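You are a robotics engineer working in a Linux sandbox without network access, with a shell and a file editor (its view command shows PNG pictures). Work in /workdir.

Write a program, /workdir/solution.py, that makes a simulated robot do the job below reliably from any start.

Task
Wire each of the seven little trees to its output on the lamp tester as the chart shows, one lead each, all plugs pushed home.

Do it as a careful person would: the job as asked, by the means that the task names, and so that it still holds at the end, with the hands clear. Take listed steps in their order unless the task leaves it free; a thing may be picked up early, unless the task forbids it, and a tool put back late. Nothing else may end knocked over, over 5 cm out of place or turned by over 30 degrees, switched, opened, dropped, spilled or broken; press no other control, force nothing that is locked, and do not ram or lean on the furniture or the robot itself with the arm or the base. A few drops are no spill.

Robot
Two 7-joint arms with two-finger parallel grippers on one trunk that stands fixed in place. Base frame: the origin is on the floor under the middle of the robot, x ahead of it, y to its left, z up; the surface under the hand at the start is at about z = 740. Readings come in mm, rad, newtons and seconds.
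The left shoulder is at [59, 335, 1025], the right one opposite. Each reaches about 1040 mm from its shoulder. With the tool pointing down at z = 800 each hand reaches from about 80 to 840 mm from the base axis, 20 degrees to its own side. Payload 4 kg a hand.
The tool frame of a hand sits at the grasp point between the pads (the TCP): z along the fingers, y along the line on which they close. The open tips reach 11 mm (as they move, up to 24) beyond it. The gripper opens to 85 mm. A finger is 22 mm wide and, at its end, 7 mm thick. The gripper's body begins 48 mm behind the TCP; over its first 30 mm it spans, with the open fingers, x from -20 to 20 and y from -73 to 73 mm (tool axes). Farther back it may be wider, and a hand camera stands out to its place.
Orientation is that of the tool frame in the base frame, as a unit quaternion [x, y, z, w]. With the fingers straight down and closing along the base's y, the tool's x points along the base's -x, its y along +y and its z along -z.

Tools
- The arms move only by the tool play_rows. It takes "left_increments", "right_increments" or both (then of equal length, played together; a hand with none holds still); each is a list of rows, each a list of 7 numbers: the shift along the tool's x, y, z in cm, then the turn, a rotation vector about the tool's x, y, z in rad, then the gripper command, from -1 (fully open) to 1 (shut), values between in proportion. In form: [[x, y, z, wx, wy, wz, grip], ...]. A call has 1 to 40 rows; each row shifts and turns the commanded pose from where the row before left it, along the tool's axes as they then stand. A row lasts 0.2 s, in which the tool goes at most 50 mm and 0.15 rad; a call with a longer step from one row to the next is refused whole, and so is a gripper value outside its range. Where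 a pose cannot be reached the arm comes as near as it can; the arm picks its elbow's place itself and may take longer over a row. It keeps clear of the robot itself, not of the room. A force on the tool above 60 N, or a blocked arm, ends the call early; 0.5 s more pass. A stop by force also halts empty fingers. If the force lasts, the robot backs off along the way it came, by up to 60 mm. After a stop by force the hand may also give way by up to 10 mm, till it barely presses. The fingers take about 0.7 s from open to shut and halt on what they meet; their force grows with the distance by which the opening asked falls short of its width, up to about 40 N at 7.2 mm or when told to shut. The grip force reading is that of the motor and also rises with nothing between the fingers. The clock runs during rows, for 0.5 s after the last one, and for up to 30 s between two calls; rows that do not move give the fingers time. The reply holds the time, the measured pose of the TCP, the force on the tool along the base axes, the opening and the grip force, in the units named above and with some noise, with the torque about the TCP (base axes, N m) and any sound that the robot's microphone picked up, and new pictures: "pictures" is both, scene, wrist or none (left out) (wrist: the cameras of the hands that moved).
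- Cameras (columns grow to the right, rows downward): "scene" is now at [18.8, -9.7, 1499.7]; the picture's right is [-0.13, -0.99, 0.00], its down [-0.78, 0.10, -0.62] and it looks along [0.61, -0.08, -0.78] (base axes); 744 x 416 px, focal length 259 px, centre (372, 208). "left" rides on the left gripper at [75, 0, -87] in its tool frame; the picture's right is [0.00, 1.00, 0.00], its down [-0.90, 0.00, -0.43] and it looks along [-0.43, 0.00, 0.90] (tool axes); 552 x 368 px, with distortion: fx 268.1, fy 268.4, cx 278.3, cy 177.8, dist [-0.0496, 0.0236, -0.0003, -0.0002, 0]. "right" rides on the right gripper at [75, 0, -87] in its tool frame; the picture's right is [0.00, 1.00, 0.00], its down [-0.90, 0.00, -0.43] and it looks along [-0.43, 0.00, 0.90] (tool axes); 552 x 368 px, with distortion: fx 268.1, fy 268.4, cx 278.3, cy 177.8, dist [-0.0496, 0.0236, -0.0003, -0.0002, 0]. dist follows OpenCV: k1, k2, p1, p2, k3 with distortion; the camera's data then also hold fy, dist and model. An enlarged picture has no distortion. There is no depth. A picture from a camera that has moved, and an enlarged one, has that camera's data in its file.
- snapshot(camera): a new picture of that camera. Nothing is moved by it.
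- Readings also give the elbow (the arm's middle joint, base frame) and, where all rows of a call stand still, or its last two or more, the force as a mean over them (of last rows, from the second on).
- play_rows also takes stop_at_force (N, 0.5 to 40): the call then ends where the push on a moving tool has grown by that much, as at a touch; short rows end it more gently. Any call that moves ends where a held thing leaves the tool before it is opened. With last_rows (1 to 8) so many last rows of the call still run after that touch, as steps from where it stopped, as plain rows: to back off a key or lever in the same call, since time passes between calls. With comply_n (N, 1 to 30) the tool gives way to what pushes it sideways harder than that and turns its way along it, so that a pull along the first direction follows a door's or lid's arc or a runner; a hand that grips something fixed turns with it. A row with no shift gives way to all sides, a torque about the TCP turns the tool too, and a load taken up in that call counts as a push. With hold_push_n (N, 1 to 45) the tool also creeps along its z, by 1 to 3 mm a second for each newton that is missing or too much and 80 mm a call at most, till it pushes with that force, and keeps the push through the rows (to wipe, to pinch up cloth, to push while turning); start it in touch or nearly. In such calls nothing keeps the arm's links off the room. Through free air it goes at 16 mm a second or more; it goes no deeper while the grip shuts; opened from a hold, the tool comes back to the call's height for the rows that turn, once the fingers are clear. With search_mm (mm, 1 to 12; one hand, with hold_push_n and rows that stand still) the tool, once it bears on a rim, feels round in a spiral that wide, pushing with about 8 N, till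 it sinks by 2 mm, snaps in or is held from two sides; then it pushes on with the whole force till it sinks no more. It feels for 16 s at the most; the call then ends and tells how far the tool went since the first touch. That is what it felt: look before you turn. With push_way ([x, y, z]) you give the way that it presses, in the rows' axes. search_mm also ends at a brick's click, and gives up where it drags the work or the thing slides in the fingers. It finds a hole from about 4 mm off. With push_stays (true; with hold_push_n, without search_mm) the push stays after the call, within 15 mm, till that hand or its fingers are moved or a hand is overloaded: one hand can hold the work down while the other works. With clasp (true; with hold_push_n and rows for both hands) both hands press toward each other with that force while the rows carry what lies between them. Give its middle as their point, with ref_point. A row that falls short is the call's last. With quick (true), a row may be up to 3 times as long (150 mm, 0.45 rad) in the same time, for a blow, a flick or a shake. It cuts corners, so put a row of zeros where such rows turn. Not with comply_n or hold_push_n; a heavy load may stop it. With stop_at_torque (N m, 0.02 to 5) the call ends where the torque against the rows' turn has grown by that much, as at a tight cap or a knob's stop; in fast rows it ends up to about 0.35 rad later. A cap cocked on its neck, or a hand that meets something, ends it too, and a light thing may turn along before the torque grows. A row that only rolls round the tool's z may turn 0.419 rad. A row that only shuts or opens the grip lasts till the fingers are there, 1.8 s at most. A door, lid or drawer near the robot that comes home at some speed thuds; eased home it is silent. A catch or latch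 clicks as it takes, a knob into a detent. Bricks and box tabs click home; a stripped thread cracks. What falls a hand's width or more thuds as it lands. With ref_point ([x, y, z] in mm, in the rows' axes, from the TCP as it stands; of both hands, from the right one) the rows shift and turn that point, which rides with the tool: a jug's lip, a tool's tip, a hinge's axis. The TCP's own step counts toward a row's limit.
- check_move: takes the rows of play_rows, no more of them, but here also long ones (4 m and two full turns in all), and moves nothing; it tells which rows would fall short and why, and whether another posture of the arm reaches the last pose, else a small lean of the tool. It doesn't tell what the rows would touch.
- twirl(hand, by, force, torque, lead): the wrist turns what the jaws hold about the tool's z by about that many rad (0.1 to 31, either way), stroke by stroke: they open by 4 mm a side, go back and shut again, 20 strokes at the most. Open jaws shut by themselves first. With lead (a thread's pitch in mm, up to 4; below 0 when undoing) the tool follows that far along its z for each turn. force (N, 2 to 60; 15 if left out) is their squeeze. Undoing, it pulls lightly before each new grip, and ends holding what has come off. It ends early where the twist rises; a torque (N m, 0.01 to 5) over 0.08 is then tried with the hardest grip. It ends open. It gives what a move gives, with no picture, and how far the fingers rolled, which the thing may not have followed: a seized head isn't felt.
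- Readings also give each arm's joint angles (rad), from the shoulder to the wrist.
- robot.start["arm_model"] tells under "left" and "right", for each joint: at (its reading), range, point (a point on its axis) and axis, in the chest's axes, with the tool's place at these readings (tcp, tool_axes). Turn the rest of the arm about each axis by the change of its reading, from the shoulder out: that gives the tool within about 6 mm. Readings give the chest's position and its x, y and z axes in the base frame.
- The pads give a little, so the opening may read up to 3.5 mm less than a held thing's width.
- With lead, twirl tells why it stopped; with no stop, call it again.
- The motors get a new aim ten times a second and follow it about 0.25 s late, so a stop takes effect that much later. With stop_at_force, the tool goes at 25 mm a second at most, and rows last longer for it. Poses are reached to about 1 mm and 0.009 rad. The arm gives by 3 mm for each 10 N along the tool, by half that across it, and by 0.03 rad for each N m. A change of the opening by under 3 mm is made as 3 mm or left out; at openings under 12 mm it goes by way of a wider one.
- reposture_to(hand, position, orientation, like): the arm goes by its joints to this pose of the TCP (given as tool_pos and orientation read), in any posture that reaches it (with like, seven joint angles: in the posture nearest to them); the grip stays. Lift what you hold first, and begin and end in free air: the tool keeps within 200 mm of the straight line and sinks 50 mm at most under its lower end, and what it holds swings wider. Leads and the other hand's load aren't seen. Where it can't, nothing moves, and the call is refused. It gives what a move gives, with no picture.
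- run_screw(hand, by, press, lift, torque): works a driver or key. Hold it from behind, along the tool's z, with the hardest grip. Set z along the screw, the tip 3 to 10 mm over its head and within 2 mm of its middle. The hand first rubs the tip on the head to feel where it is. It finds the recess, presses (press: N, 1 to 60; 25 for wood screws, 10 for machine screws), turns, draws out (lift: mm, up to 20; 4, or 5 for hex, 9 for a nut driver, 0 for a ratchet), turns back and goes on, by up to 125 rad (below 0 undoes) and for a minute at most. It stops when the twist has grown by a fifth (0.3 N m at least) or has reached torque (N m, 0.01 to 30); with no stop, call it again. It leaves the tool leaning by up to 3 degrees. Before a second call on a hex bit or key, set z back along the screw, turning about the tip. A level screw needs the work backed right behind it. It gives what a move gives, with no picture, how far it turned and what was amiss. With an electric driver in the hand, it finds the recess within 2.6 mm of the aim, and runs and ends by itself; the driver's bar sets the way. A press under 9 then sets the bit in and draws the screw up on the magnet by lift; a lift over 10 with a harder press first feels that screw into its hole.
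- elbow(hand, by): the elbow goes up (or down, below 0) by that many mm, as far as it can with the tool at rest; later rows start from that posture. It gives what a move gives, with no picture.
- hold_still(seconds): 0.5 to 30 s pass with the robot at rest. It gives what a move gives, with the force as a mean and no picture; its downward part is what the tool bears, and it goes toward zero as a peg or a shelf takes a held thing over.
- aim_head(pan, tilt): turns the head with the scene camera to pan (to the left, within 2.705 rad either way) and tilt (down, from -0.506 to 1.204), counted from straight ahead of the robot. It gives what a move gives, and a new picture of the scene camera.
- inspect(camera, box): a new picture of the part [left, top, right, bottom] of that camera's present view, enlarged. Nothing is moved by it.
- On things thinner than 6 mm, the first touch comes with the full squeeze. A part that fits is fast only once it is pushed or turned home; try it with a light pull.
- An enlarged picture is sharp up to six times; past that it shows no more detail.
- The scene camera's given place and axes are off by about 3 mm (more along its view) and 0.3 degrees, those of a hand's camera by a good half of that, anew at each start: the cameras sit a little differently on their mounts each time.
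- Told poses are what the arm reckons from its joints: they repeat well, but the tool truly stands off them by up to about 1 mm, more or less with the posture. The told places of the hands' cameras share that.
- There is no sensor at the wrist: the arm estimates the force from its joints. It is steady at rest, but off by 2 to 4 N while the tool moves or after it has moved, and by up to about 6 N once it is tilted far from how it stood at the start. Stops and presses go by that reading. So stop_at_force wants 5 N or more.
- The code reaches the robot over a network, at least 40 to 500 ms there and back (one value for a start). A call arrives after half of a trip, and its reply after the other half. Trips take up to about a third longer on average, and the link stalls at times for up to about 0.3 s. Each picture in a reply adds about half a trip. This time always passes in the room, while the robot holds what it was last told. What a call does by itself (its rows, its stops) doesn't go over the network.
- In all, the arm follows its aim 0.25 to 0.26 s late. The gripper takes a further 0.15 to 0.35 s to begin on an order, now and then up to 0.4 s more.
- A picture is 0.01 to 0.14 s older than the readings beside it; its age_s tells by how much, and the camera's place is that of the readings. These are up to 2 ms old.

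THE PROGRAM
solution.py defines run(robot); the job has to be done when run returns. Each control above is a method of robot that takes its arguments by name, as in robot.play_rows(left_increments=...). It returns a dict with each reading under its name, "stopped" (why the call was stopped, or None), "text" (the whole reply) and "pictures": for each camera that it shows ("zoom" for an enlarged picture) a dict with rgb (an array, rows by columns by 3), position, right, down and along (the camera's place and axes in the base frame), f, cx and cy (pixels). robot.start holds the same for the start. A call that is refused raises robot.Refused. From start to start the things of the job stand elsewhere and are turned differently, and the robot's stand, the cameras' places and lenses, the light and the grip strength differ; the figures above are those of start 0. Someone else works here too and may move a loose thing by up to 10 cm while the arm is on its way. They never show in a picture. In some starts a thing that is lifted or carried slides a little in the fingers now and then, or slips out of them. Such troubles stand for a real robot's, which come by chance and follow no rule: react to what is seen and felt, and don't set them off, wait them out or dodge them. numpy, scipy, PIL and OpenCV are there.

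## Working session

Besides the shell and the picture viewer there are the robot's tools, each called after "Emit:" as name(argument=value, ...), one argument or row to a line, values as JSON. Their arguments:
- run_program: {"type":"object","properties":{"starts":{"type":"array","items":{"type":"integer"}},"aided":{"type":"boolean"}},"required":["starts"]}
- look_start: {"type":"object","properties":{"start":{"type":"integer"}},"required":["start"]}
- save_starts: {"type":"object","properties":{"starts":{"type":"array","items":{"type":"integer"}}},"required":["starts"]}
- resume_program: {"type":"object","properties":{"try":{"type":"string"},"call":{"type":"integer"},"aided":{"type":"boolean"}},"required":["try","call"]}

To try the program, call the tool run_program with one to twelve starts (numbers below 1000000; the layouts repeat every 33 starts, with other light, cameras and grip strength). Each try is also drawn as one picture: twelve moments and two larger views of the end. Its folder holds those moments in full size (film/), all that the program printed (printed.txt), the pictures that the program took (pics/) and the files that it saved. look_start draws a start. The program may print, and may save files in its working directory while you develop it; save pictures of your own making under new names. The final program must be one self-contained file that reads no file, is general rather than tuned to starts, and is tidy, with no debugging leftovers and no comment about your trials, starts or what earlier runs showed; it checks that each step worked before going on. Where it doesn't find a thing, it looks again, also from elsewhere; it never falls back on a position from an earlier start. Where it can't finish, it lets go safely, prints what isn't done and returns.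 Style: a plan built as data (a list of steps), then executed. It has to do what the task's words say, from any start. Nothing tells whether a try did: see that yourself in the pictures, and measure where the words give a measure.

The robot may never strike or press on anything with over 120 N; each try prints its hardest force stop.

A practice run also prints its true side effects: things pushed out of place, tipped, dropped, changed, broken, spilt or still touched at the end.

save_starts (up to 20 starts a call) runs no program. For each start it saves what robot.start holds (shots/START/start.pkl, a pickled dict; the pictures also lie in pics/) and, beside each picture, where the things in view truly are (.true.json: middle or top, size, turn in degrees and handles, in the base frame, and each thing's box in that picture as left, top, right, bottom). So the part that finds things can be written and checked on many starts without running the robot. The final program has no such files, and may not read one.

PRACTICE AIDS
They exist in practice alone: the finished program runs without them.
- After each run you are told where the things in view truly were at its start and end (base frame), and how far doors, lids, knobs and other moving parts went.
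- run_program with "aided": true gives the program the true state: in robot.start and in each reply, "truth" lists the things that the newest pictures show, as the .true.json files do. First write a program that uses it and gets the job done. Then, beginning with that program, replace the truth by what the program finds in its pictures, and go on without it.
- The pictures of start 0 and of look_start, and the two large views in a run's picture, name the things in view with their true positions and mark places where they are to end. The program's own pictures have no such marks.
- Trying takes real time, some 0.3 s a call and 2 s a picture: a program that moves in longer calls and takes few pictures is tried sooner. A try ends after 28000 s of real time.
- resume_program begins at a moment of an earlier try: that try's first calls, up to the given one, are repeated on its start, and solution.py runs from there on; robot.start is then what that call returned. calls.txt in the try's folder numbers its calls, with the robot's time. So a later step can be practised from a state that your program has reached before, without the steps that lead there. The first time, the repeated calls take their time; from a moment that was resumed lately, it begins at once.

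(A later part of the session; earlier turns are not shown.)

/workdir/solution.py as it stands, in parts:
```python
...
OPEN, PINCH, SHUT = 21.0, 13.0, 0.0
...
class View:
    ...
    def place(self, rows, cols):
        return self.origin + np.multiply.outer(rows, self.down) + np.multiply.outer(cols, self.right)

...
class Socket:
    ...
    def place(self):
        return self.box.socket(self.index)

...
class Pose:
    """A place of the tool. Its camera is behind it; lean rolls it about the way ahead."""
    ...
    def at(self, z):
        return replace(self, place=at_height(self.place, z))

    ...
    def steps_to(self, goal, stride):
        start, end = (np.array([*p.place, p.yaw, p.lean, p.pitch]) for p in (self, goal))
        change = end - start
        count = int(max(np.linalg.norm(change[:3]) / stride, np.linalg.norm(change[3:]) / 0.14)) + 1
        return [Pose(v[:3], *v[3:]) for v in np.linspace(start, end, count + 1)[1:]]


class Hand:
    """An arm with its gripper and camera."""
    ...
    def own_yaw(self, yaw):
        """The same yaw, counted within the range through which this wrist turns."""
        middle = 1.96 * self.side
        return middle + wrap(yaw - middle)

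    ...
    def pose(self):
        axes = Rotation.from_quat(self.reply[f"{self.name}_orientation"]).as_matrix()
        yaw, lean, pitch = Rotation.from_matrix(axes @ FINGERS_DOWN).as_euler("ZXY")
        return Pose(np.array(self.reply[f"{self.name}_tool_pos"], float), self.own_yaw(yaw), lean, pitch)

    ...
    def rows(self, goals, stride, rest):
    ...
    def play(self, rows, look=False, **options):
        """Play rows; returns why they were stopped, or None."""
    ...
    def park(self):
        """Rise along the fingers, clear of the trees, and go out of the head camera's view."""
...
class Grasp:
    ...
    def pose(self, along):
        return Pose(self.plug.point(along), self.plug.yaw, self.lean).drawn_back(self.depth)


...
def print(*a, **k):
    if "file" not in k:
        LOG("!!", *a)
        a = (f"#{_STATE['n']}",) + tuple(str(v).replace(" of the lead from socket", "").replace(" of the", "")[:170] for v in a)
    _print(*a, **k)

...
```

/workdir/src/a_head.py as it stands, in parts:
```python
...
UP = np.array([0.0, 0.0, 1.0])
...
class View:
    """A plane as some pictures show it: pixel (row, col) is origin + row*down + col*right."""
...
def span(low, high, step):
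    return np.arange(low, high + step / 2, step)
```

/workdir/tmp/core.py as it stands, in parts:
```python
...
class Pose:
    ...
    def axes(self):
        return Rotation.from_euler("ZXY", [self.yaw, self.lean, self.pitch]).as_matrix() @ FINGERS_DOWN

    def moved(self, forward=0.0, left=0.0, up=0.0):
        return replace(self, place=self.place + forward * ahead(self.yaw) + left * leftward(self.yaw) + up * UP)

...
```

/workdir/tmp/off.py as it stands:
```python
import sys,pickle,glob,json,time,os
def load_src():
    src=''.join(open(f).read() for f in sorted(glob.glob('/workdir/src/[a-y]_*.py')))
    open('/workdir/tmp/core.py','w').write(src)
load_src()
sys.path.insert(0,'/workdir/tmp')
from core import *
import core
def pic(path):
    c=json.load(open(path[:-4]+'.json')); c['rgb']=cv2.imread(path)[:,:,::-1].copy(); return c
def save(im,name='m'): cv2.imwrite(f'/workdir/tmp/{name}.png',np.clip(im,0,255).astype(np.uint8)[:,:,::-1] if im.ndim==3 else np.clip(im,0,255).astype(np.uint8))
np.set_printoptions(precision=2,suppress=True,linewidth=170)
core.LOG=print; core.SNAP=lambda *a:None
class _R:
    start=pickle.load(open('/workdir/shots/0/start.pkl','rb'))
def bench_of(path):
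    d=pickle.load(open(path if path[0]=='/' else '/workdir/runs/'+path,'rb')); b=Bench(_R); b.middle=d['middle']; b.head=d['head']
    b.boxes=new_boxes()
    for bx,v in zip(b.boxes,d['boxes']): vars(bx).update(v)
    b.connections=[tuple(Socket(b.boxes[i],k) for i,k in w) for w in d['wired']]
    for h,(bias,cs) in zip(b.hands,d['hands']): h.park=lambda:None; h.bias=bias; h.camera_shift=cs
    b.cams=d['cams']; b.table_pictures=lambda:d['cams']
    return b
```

```bash
cd /workdir; grep -E "^(24[5-9]|25[0-2]|26[0-9]) " runs/013_start7/moves.txt | cut -c1-230; ls runs/013_start0/film runs/013_start0/pics | tr '\n' ' ' | sed 's/[0-9]*_[a-z]*.json//g' | cut -c1-700; python - <<'EOF'
import cv2,glob,numpy as np
f=sorted(glob.glob('/workdir/runs/013_start0/film/*'))
L=sorted(glob.glob('/workdir/runs/013_start0/pics/*_left.png'))
a=[cv2.resize(cv2.imread(x),(744,416)) for x in f[8:11]+[L[-1]]]
s=[cv2.resize(cv2.imread(f'/workdir/runs/013_start7/sv{n}.jpg')[20:,200:-200],(744,416)) for n in (255,272)]
cv2.imwrite('/workdir/tmp/m.png',np.vstack([np.hstack(a[:2]),np.hstack(a[2:]),np.hstack(s)]))
EOF
```

```text
245 713.0 r 33 [564.4, -383.9, 1270.5] [0.1, 0.3, -3.0] 13.7 
246 716.0 r 10 [523.2, -476.6, 1269.4] [-0.9, 1.4, -2.1] 13.7 
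247 722.2 r 27 [583.2, -53.0, 834.2] [-1.6, 0.3, -1.9] 13.7  right hand out of reach, approached as far as the arm can: row 24 (row 24: joint 1 at its end (1 is at the shoulder); short by 22.0 mm and 0.035 rad)
248 723.4 r 3 [583.3, -53.1, 833.5] [-1.7, -0.2, -1.8] 13.7  right hand out of reach, approached as far as the arm can: row 1 (row 1: joint 1 at its end (1 is at the shoulder); short by 20.0 mm and 0.035 rad)
249 724.5 r 3 [583.7, -54.6, 824.1] [-2.0, -0.5, -2.8] 13.7  right hand out of reach, approached as far as the arm can: row 1 (row 1: joint 1 at its end (1 is at the shoulder); short by 6.0 mm and 0.017 rad)
250 727.2 r 12 [583.8, -55.3, 784.4] [-1.7, -2.4, -1.1] 13.7  right hand out of reach, approached as far as the arm can: row 9 (row 9: joint 1 at its end (1 is at the shoulder); short by 6.0 mm and 0.017 rad)
251 729.0 r 2 [583.9, -55.2, 784.6] [-1.7, -2.0, -1.0] 21.3 
252 730.3 r 19 [585.3, -57.3, 828.3] [-1.1, -1.4, -1.0] 21.3  right hand out of reach, approached as far as the arm can: row 2 (row 2: joint 1 at its end (1 is at the shoulder); short by 22.0 mm and 0.017 rad)
260 747.2 r 2 [505.6, -459.8, 765.2] [0.4, 0.2, -0.4] 13.7 
261 749.6 r 7 [506.1, -459.4, 817.8] [1.3, -0.8, -1.9] 13.7 
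262 768.6 r 33 [541.0, -457.3, 1270.1] [-1.1, 0.9, -2.8] 14.0 
263 770.4 r 4 [523.5, -477.3, 1270.2] [1.0, 1.6, -1.2] 14.0 
264 776.3 r 27 [581.6, -53.5, 835.2] [0.6, -1.1, -1.0] 13.7  right hand out of reach, approached as far as the arm can: row 24 (row 24: joint 1 at its end (1 is at the shoulder); short by 23.0 mm and 0.035 rad)
265 777.4 r 3 [582.0, -54.0, 834.5] [-0.3, -2.1, -1.0] 13.7  right hand out of reach, approached as far as the arm can: row 1 (row 1: joint 1 at its end (1 is at the shoulder); short by 22.0 mm and 0.035 rad)
266 778.6 r 3 [583.0, -54.9, 830.1] [-0.4, -0.6, -1.6] 13.7  right hand out of reach, approached as far as the arm can: row 1 (row 1: joint 1 at its end (1 is at the shoulder); short by 12.0 mm and 0.035 rad)
267 782.5 r 14 [582.8, -55.9, 765.2] [0.0, -0.8, -0.8] 13.7 
268 784.1 r 2 [582.9, -55.7, 765.6] [0.0, -0.4, -0.8] 21.3 
269 785.3 r 19 [582.9, -55.7, 765.6] [0.1, -0.4, -0.8] 21.3  right hand out of reach, approached as far as the arm can: row 1 (row 1: joint 1 at its end (1 is at the shoulder); short by 42.0 mm and 0.0 rad)
runs/013_start0/film: 00_0s.png 01_11s.png 02_24s.png 03_55s.png 04_66s.png 05_77s.png 06_94s.png 07_106s.png 08_120s.png 09_150s.png 10_167s.png 11_180s.png  runs/013_start0/pics:  000_left.png  000_right.png  000_scene.png  004_scene.png  005_zoom.png  006_zoom.png  007_zoom.png  008_zoom.png  009_zoom.png  010_left.png  024_left.png  033_zoom.png  034_zoom.png  035_left.png  037_left.png  046_left.png  054_zoom.png  055_zoom.png  056_left.png  069_left.png  075_zoom.png  076_zoom.png  077_zoom.png  079_zoom.png  080_zoom.png  081_zoom.png  082_zoom.png  083_zoom.png  084_zoom.png  085_zoom.png  086_zoom.png  087_zoom.png  088_zoom.png  090_zoom.png  091_zoom.png  092_zoom.png 
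```

View /workdir/tmp/m.png

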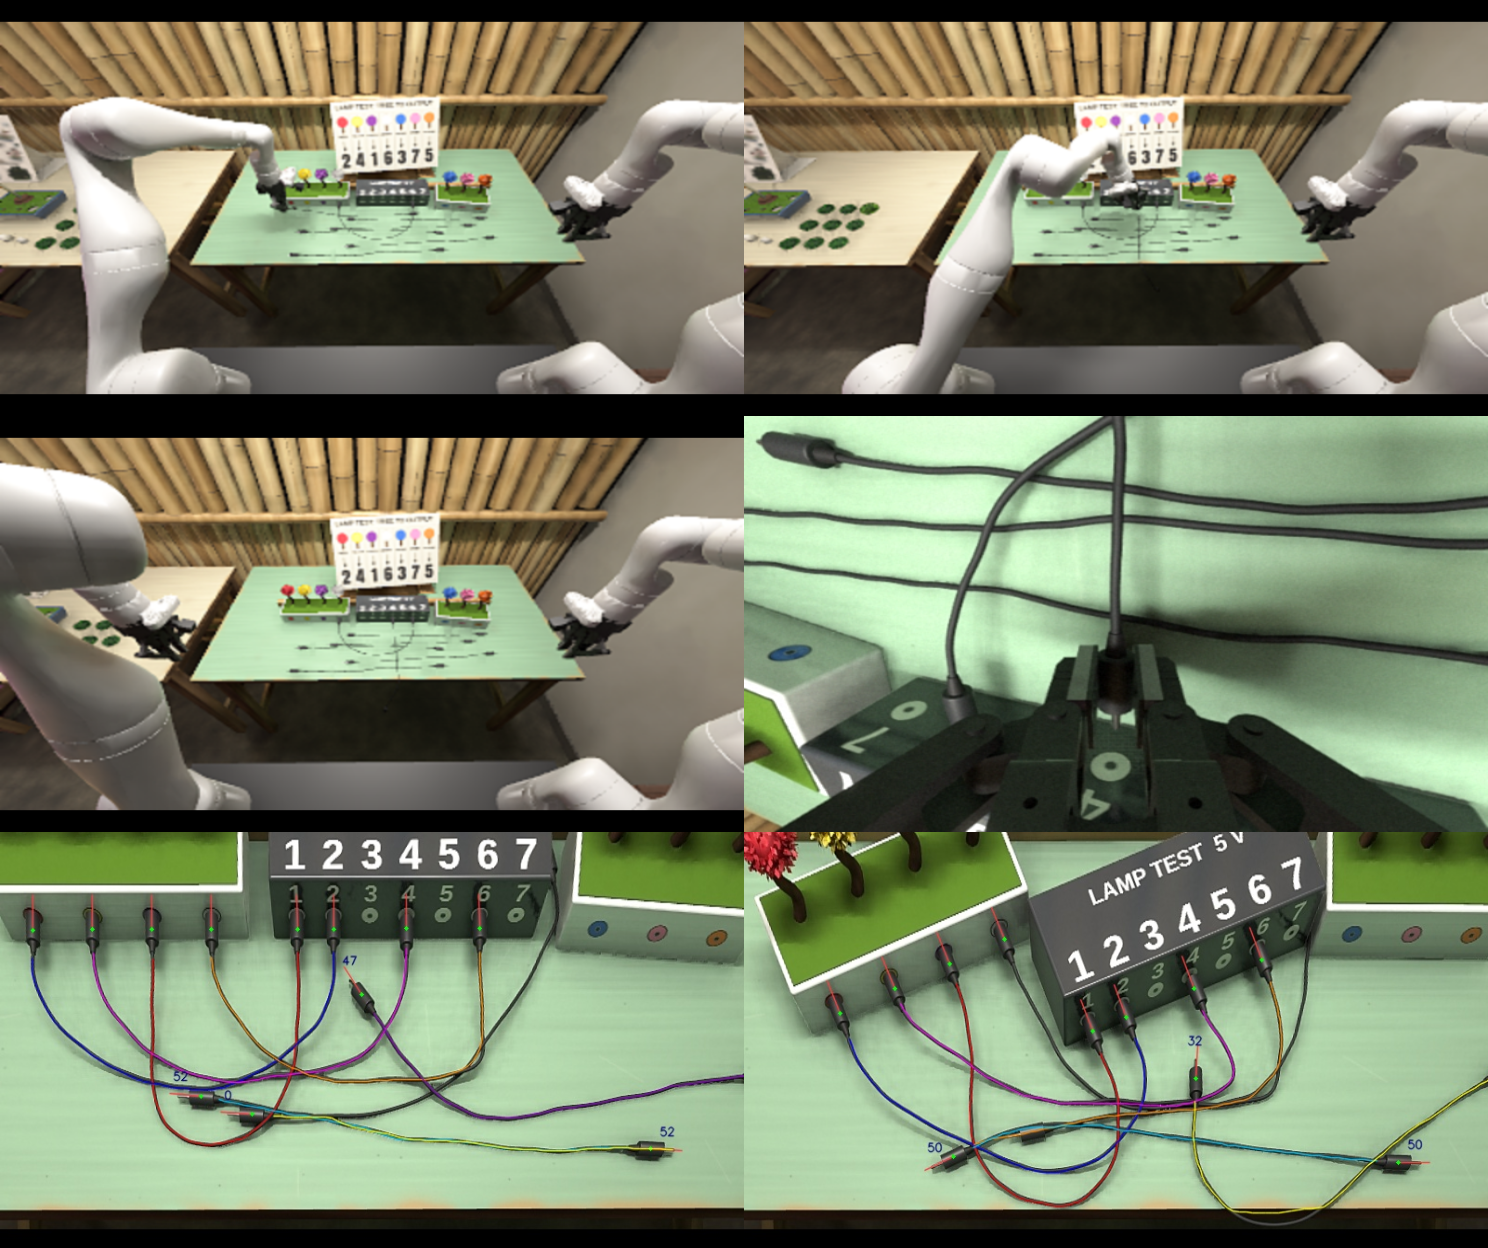

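```bash
cd /workdir; cat > tmp/test_posture.py <<'EOF'
np.set_printoptions(precision=2, suppress=True, linewidth=170)
def LOG(*a):
    with open("log.txt","a") as f: print(*a,file=f)
def J(h,name):
    LOG(name.ljust(8), h.pose.place.round(), np.array(h.reply[h.name+"_joint angles"]), "elbow", np.round(h.reply[h.name+"_elbow"]), round(h.reply["t"],1), "SHORT" if "out of reach" in h.reply["text"] else "")
def go(h,name,goal,n=1,stride=40,snap=False):
    steps=h.pose.steps_to(replace(goal,yaw=h.own_yaw(goal.yaw)),stride)
    for k in range(1,n+1):
        h.play(h.rows([steps[len(steps)*k//n-1]],stride,rest=0)); J(h,name)
        if snap: h.robot.snapshot(camera="scene")
def run(robot):
    if robot.start["t"]>50:
        h=Hand(robot,"left"); h.opening=SHUT; J(h,"start"); robot.snapshot(camera="scene")
        go(h,"lay",Pose(np.array([639.3,-70.3,818]),0.007,-0.35),5,28,True); return
    for nm in ("left","right"):
        h=Hand(robot,nm); s=h.side; h.opening=OPEN; h.park(); J(h,"home"); like=h.reply[nm+"_joint angles"]
        for variant in (("old","yaw") if nm=="left" else ("yaw",)):
            LOG(variant)
            p=Pose(np.array([480.,300*s,820]),1.57*s); go(h,"grasp",p)
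            yaw=0 if variant=="old" else 1.5*s
            go(h,"top",Pose(np.array([480.,320*s,1270]),yaw,pitch=-0.9),2)
            go(h,"over",Pose(np.array([480.,500*s,1270]),yaw,pitch=-0.9))
            go(h,"lay",Pose(np.array([580.,45*s,830]),0),3)
            go(h,"up",h.pose.at(950)); go(h,"home",h.home)
            try:
                h.reply=robot.reposture_to(hand=nm,position=h.home.place.tolist(),orientation=Rotation.from_matrix(h.home.axes).as_quat().tolist(),like=like); J(h,"repost")
            except robot.Refused as e: LOG("refused",e)
EOF
cat src/[a-d]_*.py tmp/test_posture.py > solution.py
```

```text
(no output)
```

Emit:
resume_program(
  try="runs/013_start0",
  call=49,
)

```text
start 0: the program ran to its end; ended at 155 s after 11 calls; force stops 0; side effects: lamp lead a is still touched; picture: runs/014_start0/film.png
truly, at the start (base frame, mm): test lead middle [465.0, 16.0, 743.0]; lead plug middle [457.0, 260.0, 747.0], turned -179.0 degrees; lead plug middle [475.0, -227.0, 747.0], turned 3.0 degrees; test lead middle [510.0, -167.0, 742.0]; lead plug middle [493.0, 77.0, 747.0], turned -176.0 degrees; lead plug middle [528.0, -410.0, 747.0], turned 5.0 degrees; test lead middle [525.0, -11.0, 743.0]; lead plug middle [512.0, 233.0, 747.0], turned 3.0 degrees; lead plug middle [535.0, -254.0, 747.0], turned -177.0 degrees; test lead middle [584.0, -106.0, 743.0]; lead plug middle [574.0, 138.0, 747.0], turned 2.0 degrees; lead plug middle [588.0, -350.0, 747.0], turned -179.0 degrees; test lead middle [566.0, 5.0, 742.0]; lead plug middle [561.0, 249.0, 747.0], turned -178.0 degrees; lead plug middle [552.0, -238.0, 747.0], turned -9.0 degrees; test lead middle [625.0, -162.0, 743.0]
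truly, at the end (base frame, mm): test lead middle [465.0, 16.0, 743.0]; lead plug middle [458.0, 259.0, 747.0], turned 179.0 degrees; lead plug middle [475.0, -228.0, 747.0], turned 3.0 degrees; test lead middle [510.0, -167.0, 743.0]; lead plug middle [493.0, 77.0, 747.0], turned -177.0 degrees; lead plug middle [527.0, -410.0, 747.0], turned 5.0 degrees; test lead middle [577.0, -16.0, 752.0]; lead plug middle [687.0, -154.0, 770.0], turned -90.0 degrees; test lead middle [584.0, -106.0, 743.0]; lead plug middle [574.0, 138.0, 747.0], turned 2.0 degrees; lead plug middle [588.0, -350.0, 747.0], turned -179.0 degrees; test lead middle [566.0, 5.0, 742.0]; lead plug middle [561.0, 249.0, 747.0], turned -178.0 degrees; lead plug middle [552.0, -238.0, 747.0], turned -9.0 degrees; test lead middle [625.0, -162.0, 743.0]; lead plug middle [625.0, 82.0, 747.0], turned -1.0 degrees
```

Emit:
run_program(
  starts=[1],
)

```text
start 1: the program ran to its end; ended at 85 s after 32 calls; force stops 0; side effects: none; picture: runs/015_start1/film.png
truly, at the start (base frame, mm): test lead middle [414.0, 51.0, 743.0]; lead plug middle [414.0, 295.0, 747.0], turned 180.0 degrees; lead plug middle [415.0, -193.0, 747.0], turned 1.0 degrees; test lead middle [470.0, -10.0, 742.0]; lead plug middle [450.0, 233.0, 747.0], turned -176.0 degrees; lead plug middle [492.0, -253.0, 747.0], turned 5.0 degrees; test lead middle [469.0, 124.0, 743.0]; lead plug middle [446.0, 367.0, 747.0], turned 6.0 degrees; lead plug middle [491.0, -119.0, 747.0], turned -175.0 degrees; test lead middle [514.0, -75.0, 743.0]; lead plug middle [523.0, 169.0, 747.0], turned -2.0 degrees; lead plug middle [504.0, -319.0, 747.0], turned 177.0 degrees; test lead middle [542.0, 108.0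, 742.0]; lead plug middle [544.0, 352.0, 747.0], turned 179.0 degrees; lead plug middle [542.0, -136.0, 747.0], turned 0.0 degrees; test lead middle [568.0, -91.0, 743.0]
truly, at the end (base frame, mm): test lead middle [414.0, 51.0, 743.0]; lead plug middle [414.0, 295.0, 747.0], turned 180.0 degrees; lead plug middle [415.0, -193.0, 747.0], turned 1.0 degrees; test lead middle [470.0, -10.0, 742.0]; lead plug middle [450.0, 233.0, 747.0], turned -176.0 degrees; lead plug middle [492.0, -253.0, 747.0], turned 5.0 degrees; test lead middle [469.0, 124.0, 743.0]; lead plug middle [446.0, 367.0, 747.0], turned 6.0 degrees; lead plug middle [491.0, -119.0, 747.0], turned -175.0 degrees; test lead middle [514.0, -75.0, 743.0]; lead plug middle [523.0, 169.0, 747.0], turned -2.0 degrees; lead plug middle [504.0, -319.0, 747.0], turned 177.0 degrees; test lead middle [542.0, 108.0, 742.0]; lead plug middle [544.0, 352.0, 747.0], turned 179.0 degrees; lead plug middle [542.0, -136.0, 747.0], turned 0.0 degrees; test lead middle [568.0, -91.0, 743.0]
```

```bash
cd /workdir; cat runs/014_start0/log.txt runs/015_start1/log.txt | sed 's/\. / /g;s/  */ /g'; python - <<'EOF'
import cv2,glob,numpy as np
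f=sorted(glob.glob('/workdir/runs/014_start0/pics/*scene.png'))[-6:]
a=[cv2.imread(x)[:330,110:560] for x in f]
cv2.imwrite('/workdir/tmp/m.png',np.vstack([np.hstack(a[:3]),np.hstack(a[3:])]))
EOF
```

```text
start [ 526 341 1269.] [-1.98 0.34 -2.31 1.69 0.6 0.85 2.69] elbow [ -9 449 1423.] 143.5 
lay [ 547 269 1190.] [-1.8 0.12 -2.04 1.71 0.29 0.76 2.78] elbow [ 36 370 1443.] 145.7 
lay [ 571 180 1093.] [-2.27 -0.21 -2.38 1.68 -0.25 0.76 3.06] elbow [ 107 248 1435.] 147.9 
lay [ 590 109 1014.] [-2.47 -0.41 -2.65 1.58 -0.38 0.79 3.06] elbow [ 183 211 1410.] 150.1 
lay [614 18 916.] [-2.56 -0.7 -2.79 1.36 -0.53 0.89 3.06] elbow [ 278 164 1345.] 152.2 
lay [640 -70 819.] [-2.58 -1.05 -2.81 0.95 -0.69 1.11 3.02] elbow [ 361 120 1231.] 154.4 
home [379 470 989.] [-0.41 0.16 0.01 1.87 -0 1.11 1.99] elbow [ 121 363 1440.] 4.5 
old
grasp [481 301 821.] [ 0.02 0.58 -0.07 1.9 0.07 0.67 1.45] elbow [ 289 332 1378.] 7.3 
top [ 480 309 1027.] [ 0.21 0.17 -0.13 1.83 0.48 1.03 1.72] elbow [ 129 320 1440.] 9.9 
top [ 481 320 1270.] [ 0.59 -0.36 0.31 1.77 0.4 0.85 2.76] elbow [ -58 416 1419.] 12.0 
over [ 480 501 1269.] [ 1.13 -0.7 0.83 1.68 0.73 1.04 2.89] elbow [ -47 574 1350.] 13.7 
lay [ 509 366 1140.] [ 1.41 -0.42 1.06 1.87 0.68 0.93 2.61] elbow [ 41 497 1411.] 16.1 
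lay [545 205 985.] [ 2.62 -0.54 1.96 1.77 0.81 1 2.21] elbow [ 250 423 1389.] 18.1 
lay [579 54 837.] [ 3.06 -1.35 1.57 1.3 1.37 1.62 1.92] elbow [ 469 351 1121.] 20.7 SHORT
up [580 56 866.] [ 3.06 -1.25 1.64 1.27 1.26 1.58 1.95] elbow [ 458 351 1161.] 21.6 SHORT
home [379 469 990.] [ 1.73 -0.89 1.29 1.9 0.84 1.57 0.98] elbow [ 120 646 1296.] 25.7 
repost [380 470 990.] [-0.4 0.16 0.02 1.88 -0.01 1.1 2 ] elbow [ 119 361 1440.] 32.8 
yaw
grasp [479 301 820.] [ 0.02 0.58 -0.06 1.91 0.05 0.66 1.46] elbow [ 289 330 1378.] 35.6 
top [ 480 310 1045.] [0.39 0.35 0.05 1.53 0.41 1.42 1.17] elbow [ 196 280 1420.] 37.4 
top [ 481 318 1268.] [0.61 0.41 0.08 1.01 0.87 2.03 1.4 ] elbow [ 200 240 1411.] 40.1 
over [ 481 500 1270.] [0.29 0.23 0.16 1.25 0.87 1.68 1.6 ] elbow [ 155 307 1434.] 42.5 
lay [ 510 366 1141.] [0.34 0.17 0.01 1.56 0.64 1.33 1.63] elbow [ 127 312 1440.] 45.0 
lay [545 206 986.] [ 0.33 0.38 -0.11 1.64 0.37 0.96 2 ] elbow [ 209 286 1416.] 46.9 
lay [580 45 830.] [ 0.33 0.9 -0.34 1.21 0.3 1.08 2.44] elbow [ 373 228 1287.] 48.7 
up [579 45 948.] [ 0.34 0.79 -0.35 1.04 0.25 1.35 2.48] elbow [ 341 237 1324.] 50.7 
home [382 470 992.] [-0.34 0.16 0.09 1.87 -0.02 1.11 2.01] elbow [ 121 357 1440.] 54.5 
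repost [379 470 990.] [-0.41 0.16 0 1.87 0 1.11 1.99] elbow [ 121 363 1440.] 56.4 
home [ 380 -470 990.] [-0.66 0.17 -0.29 1.87 0.06 1.11 1.92] elbow [ 113 -378 1439.] 61.1 
yaw
grasp [ 481 -300 821.] [-0.13 0.6 -0.28 1.9 0.25 0.68 1.26] elbow [ 292 -365 1374.] 63.9 
top [ 480 -311 1046.] [ 0.2 0.36 -0.21 1.52 0.49 1.46 1.1 ] elbow [ 205 -306 1419.] 66.0 
top [ 480 -319 1268.] [ 0.55 0.41 -0.02 1 0.9 2.05 1.38] elbow [ 205 -248 1411.] 68.7 
over [ 480 -501 1270.] [0.22 0.23 0.07 1.25 0.89 1.7 1.59] elbow [ 156 -314 1434.] 70.3 
lay [ 510 -366 1140.] [ 0.26 0.17 -0.08 1.57 0.66 1.34 1.61] elbow [ 129 -317 1440.] 72.3 
lay [ 544 -206 985.] [ 0.23 0.39 -0.25 1.64 0.43 0.99 1.95] elbow [ 216 -299 1414.] 74.9 
lay [581 -45 830.] [ 0.3 0.91 -0.41 1.22 0.37 1.08 2.4 ] elbow [ 379 -238 1284.] 76.8 
up [580 -45 950.] [ 0.29 0.8 -0.46 1.04 0.33 1.37 2.44] elbow [ 348 -249 1321.] 78.8 
home [ 382 -469 990.] [-0.47 0.17 -0.07 1.87 0.01 1.11 1.97] elbow [ 119 -366 1440.] 82.6 
repost [ 379 -469 991.] [-0.64 0.17 -0.26 1.87 0.05 1.11 1.93] elbow [ 113 -376 1440.] 84.9 
```

View /workdir/tmp/m.png

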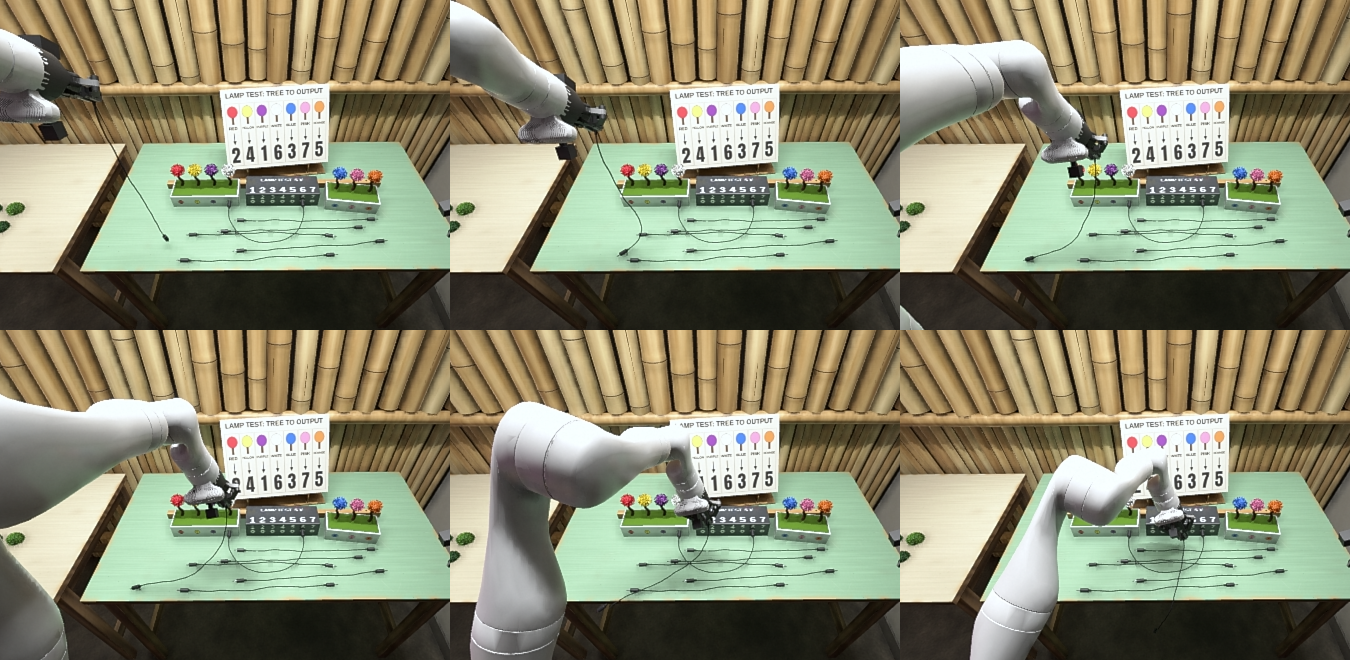

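```bash
cd /workdir/tmp; cat > t10.py <<'EOF'
from off import *
ims=[]
for f,tcp in (('012_start1/pics/020',[632.4,385.7,1270.3]),('012_start1/pics/063',[578.6,342.5,1270.1]),('012_start0/pics/020',[671.2,312.7,1270.4]),('012_start0/pics/044',[665.2,254.3,1270.4])):
    try: c=pic(f'/workdir/runs/{f}_scene.png')
    except Exception as e: print(glob.glob('/workdir/runs/012_start0/pics/*scene.png')); continue
    v=View([c],np.array([tcp[0]-200,tcp[1],1300.]),np.array([0,0,-1.]),np.array([1.,0,0]),(580,280))
    im=np.ascontiguousarray(v.rgb); 
    for z in (740,770,800): cv2.line(im,(0,1300-z),(30,1300-z),(255,0,0))
    for dx in (0,-50,-100): cv2.line(im,(200+dx,560),(200+dx,579),(255,0,0))
    ims.append(im)
save(np.hstack(ims))
S=np.array([59,335,1025.]);L1,L2=421,314
def arm(p):
    z=p.axes[:,2]; w=p.place-310*z-S; d=np.linalg.norm(w)
    if d>730: return d,9,9
    el=np.arcsin(w[2]/d)+np.arccos((L1**2+d*d-L2**2)/(2*L1*d)); h=w*[1,1,0]/np.hypot(*w[:2])
    f=(w-L1*(np.cos(el)*h+np.sin(el)*UP))/L2
    return d,np.pi/2-el,np.arccos(f@z)
for pitch in (-0.9,-0.7):
  print('pitch',pitch)
  for x in (330,420,520,640):
    row=[]
    for y in (80,200,330,450,540):
        best=max(((min(a[1]-0.1,(2.04-a[2])*1.0,(720-a[0])/200),yaw,a) for yaw in span(-0.3,2.4,0.1) for a in [arm(Pose(np.array([x,y,1262.]),yaw,0,pitch).moved(35))]),key=lambda t:t[0])
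        row.append('yaw%4.1f d%3d q2%5.2f q6%4.2f'%(best[1],*best[2]))
    print(x,' | '.join(row))
EOF
python t10.py
```

```text
pitch -0.9
330 yaw 0.7 d590 q2 0.22 q61.93 | yaw 1.1 d564 q2 0.12 q62.05 | yaw 1.5 d543 q2 0.05 q62.06 | yaw 1.9 d552 q2 0.08 q62.03 | yaw 2.1 d571 q2 0.15 q61.96
420 yaw 0.7 d613 q2 0.30 q61.80 | yaw 1.1 d598 q2 0.25 q61.93 | yaw 1.4 d578 q2 0.18 q61.91 | yaw 1.7 d585 q2 0.20 q61.89 | yaw 1.9 d606 q2 0.28 q61.86
520 yaw 0.7 d653 q2 0.45 q61.70 | yaw 1.0 d634 q2 0.38 q61.77 | yaw 1.3 d625 q2 0.34 q61.79 | yaw 1.5 d626 q2 0.35 q61.74 | yaw 1.6 d634 q2 0.38 q61.67
640 yaw 0.3 d656 q2 0.46 q61.25 | yaw 0.6 d644 q2 0.42 q61.34 | yaw 0.9 d645 q2 0.42 q61.42 | yaw 1.1 d653 q2 0.45 q61.42 | yaw 1.1 d649 q2 0.43 q61.28
pitch -0.7
330 yaw 0.7 d613 q2 0.19 q61.92 | yaw 1.1 d585 q2 0.08 q62.02 | yaw 1.6 d574 q2 0.03 q62.07 | yaw 2.0 d584 q2 0.08 q62.04 | yaw 2.2 d604 q2 0.16 q61.99
420 yaw 0.7 d640 q2 0.30 q61.83 | yaw 1.1 d621 q2 0.23 q61.92 | yaw 1.5 d612 q2 0.19 q61.96 | yaw 1.8 d620 q2 0.22 q61.95 | yaw 1.9 d631 q2 0.27 q61.87
520 yaw 0.5 d660 q2 0.38 q61.62 | yaw 0.9 d650 q2 0.34 q61.74 | yaw 1.3 d652 q2 0.35 q61.83 | yaw 1.5 d655 q2 0.36 q61.79 | yaw 1.6 d665 q2 0.41 q61.75
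640 yaw-0.3 d668 q2 0.42 q61.17 | yaw 0.3 d661 q2 0.39 q61.30 | yaw 0.6 d657 q2 0.37 q61.34 | yaw 0.8 d664 q2 0.40 q61.35 | yaw 0.0 d663 q2 0.39 q61.22
```

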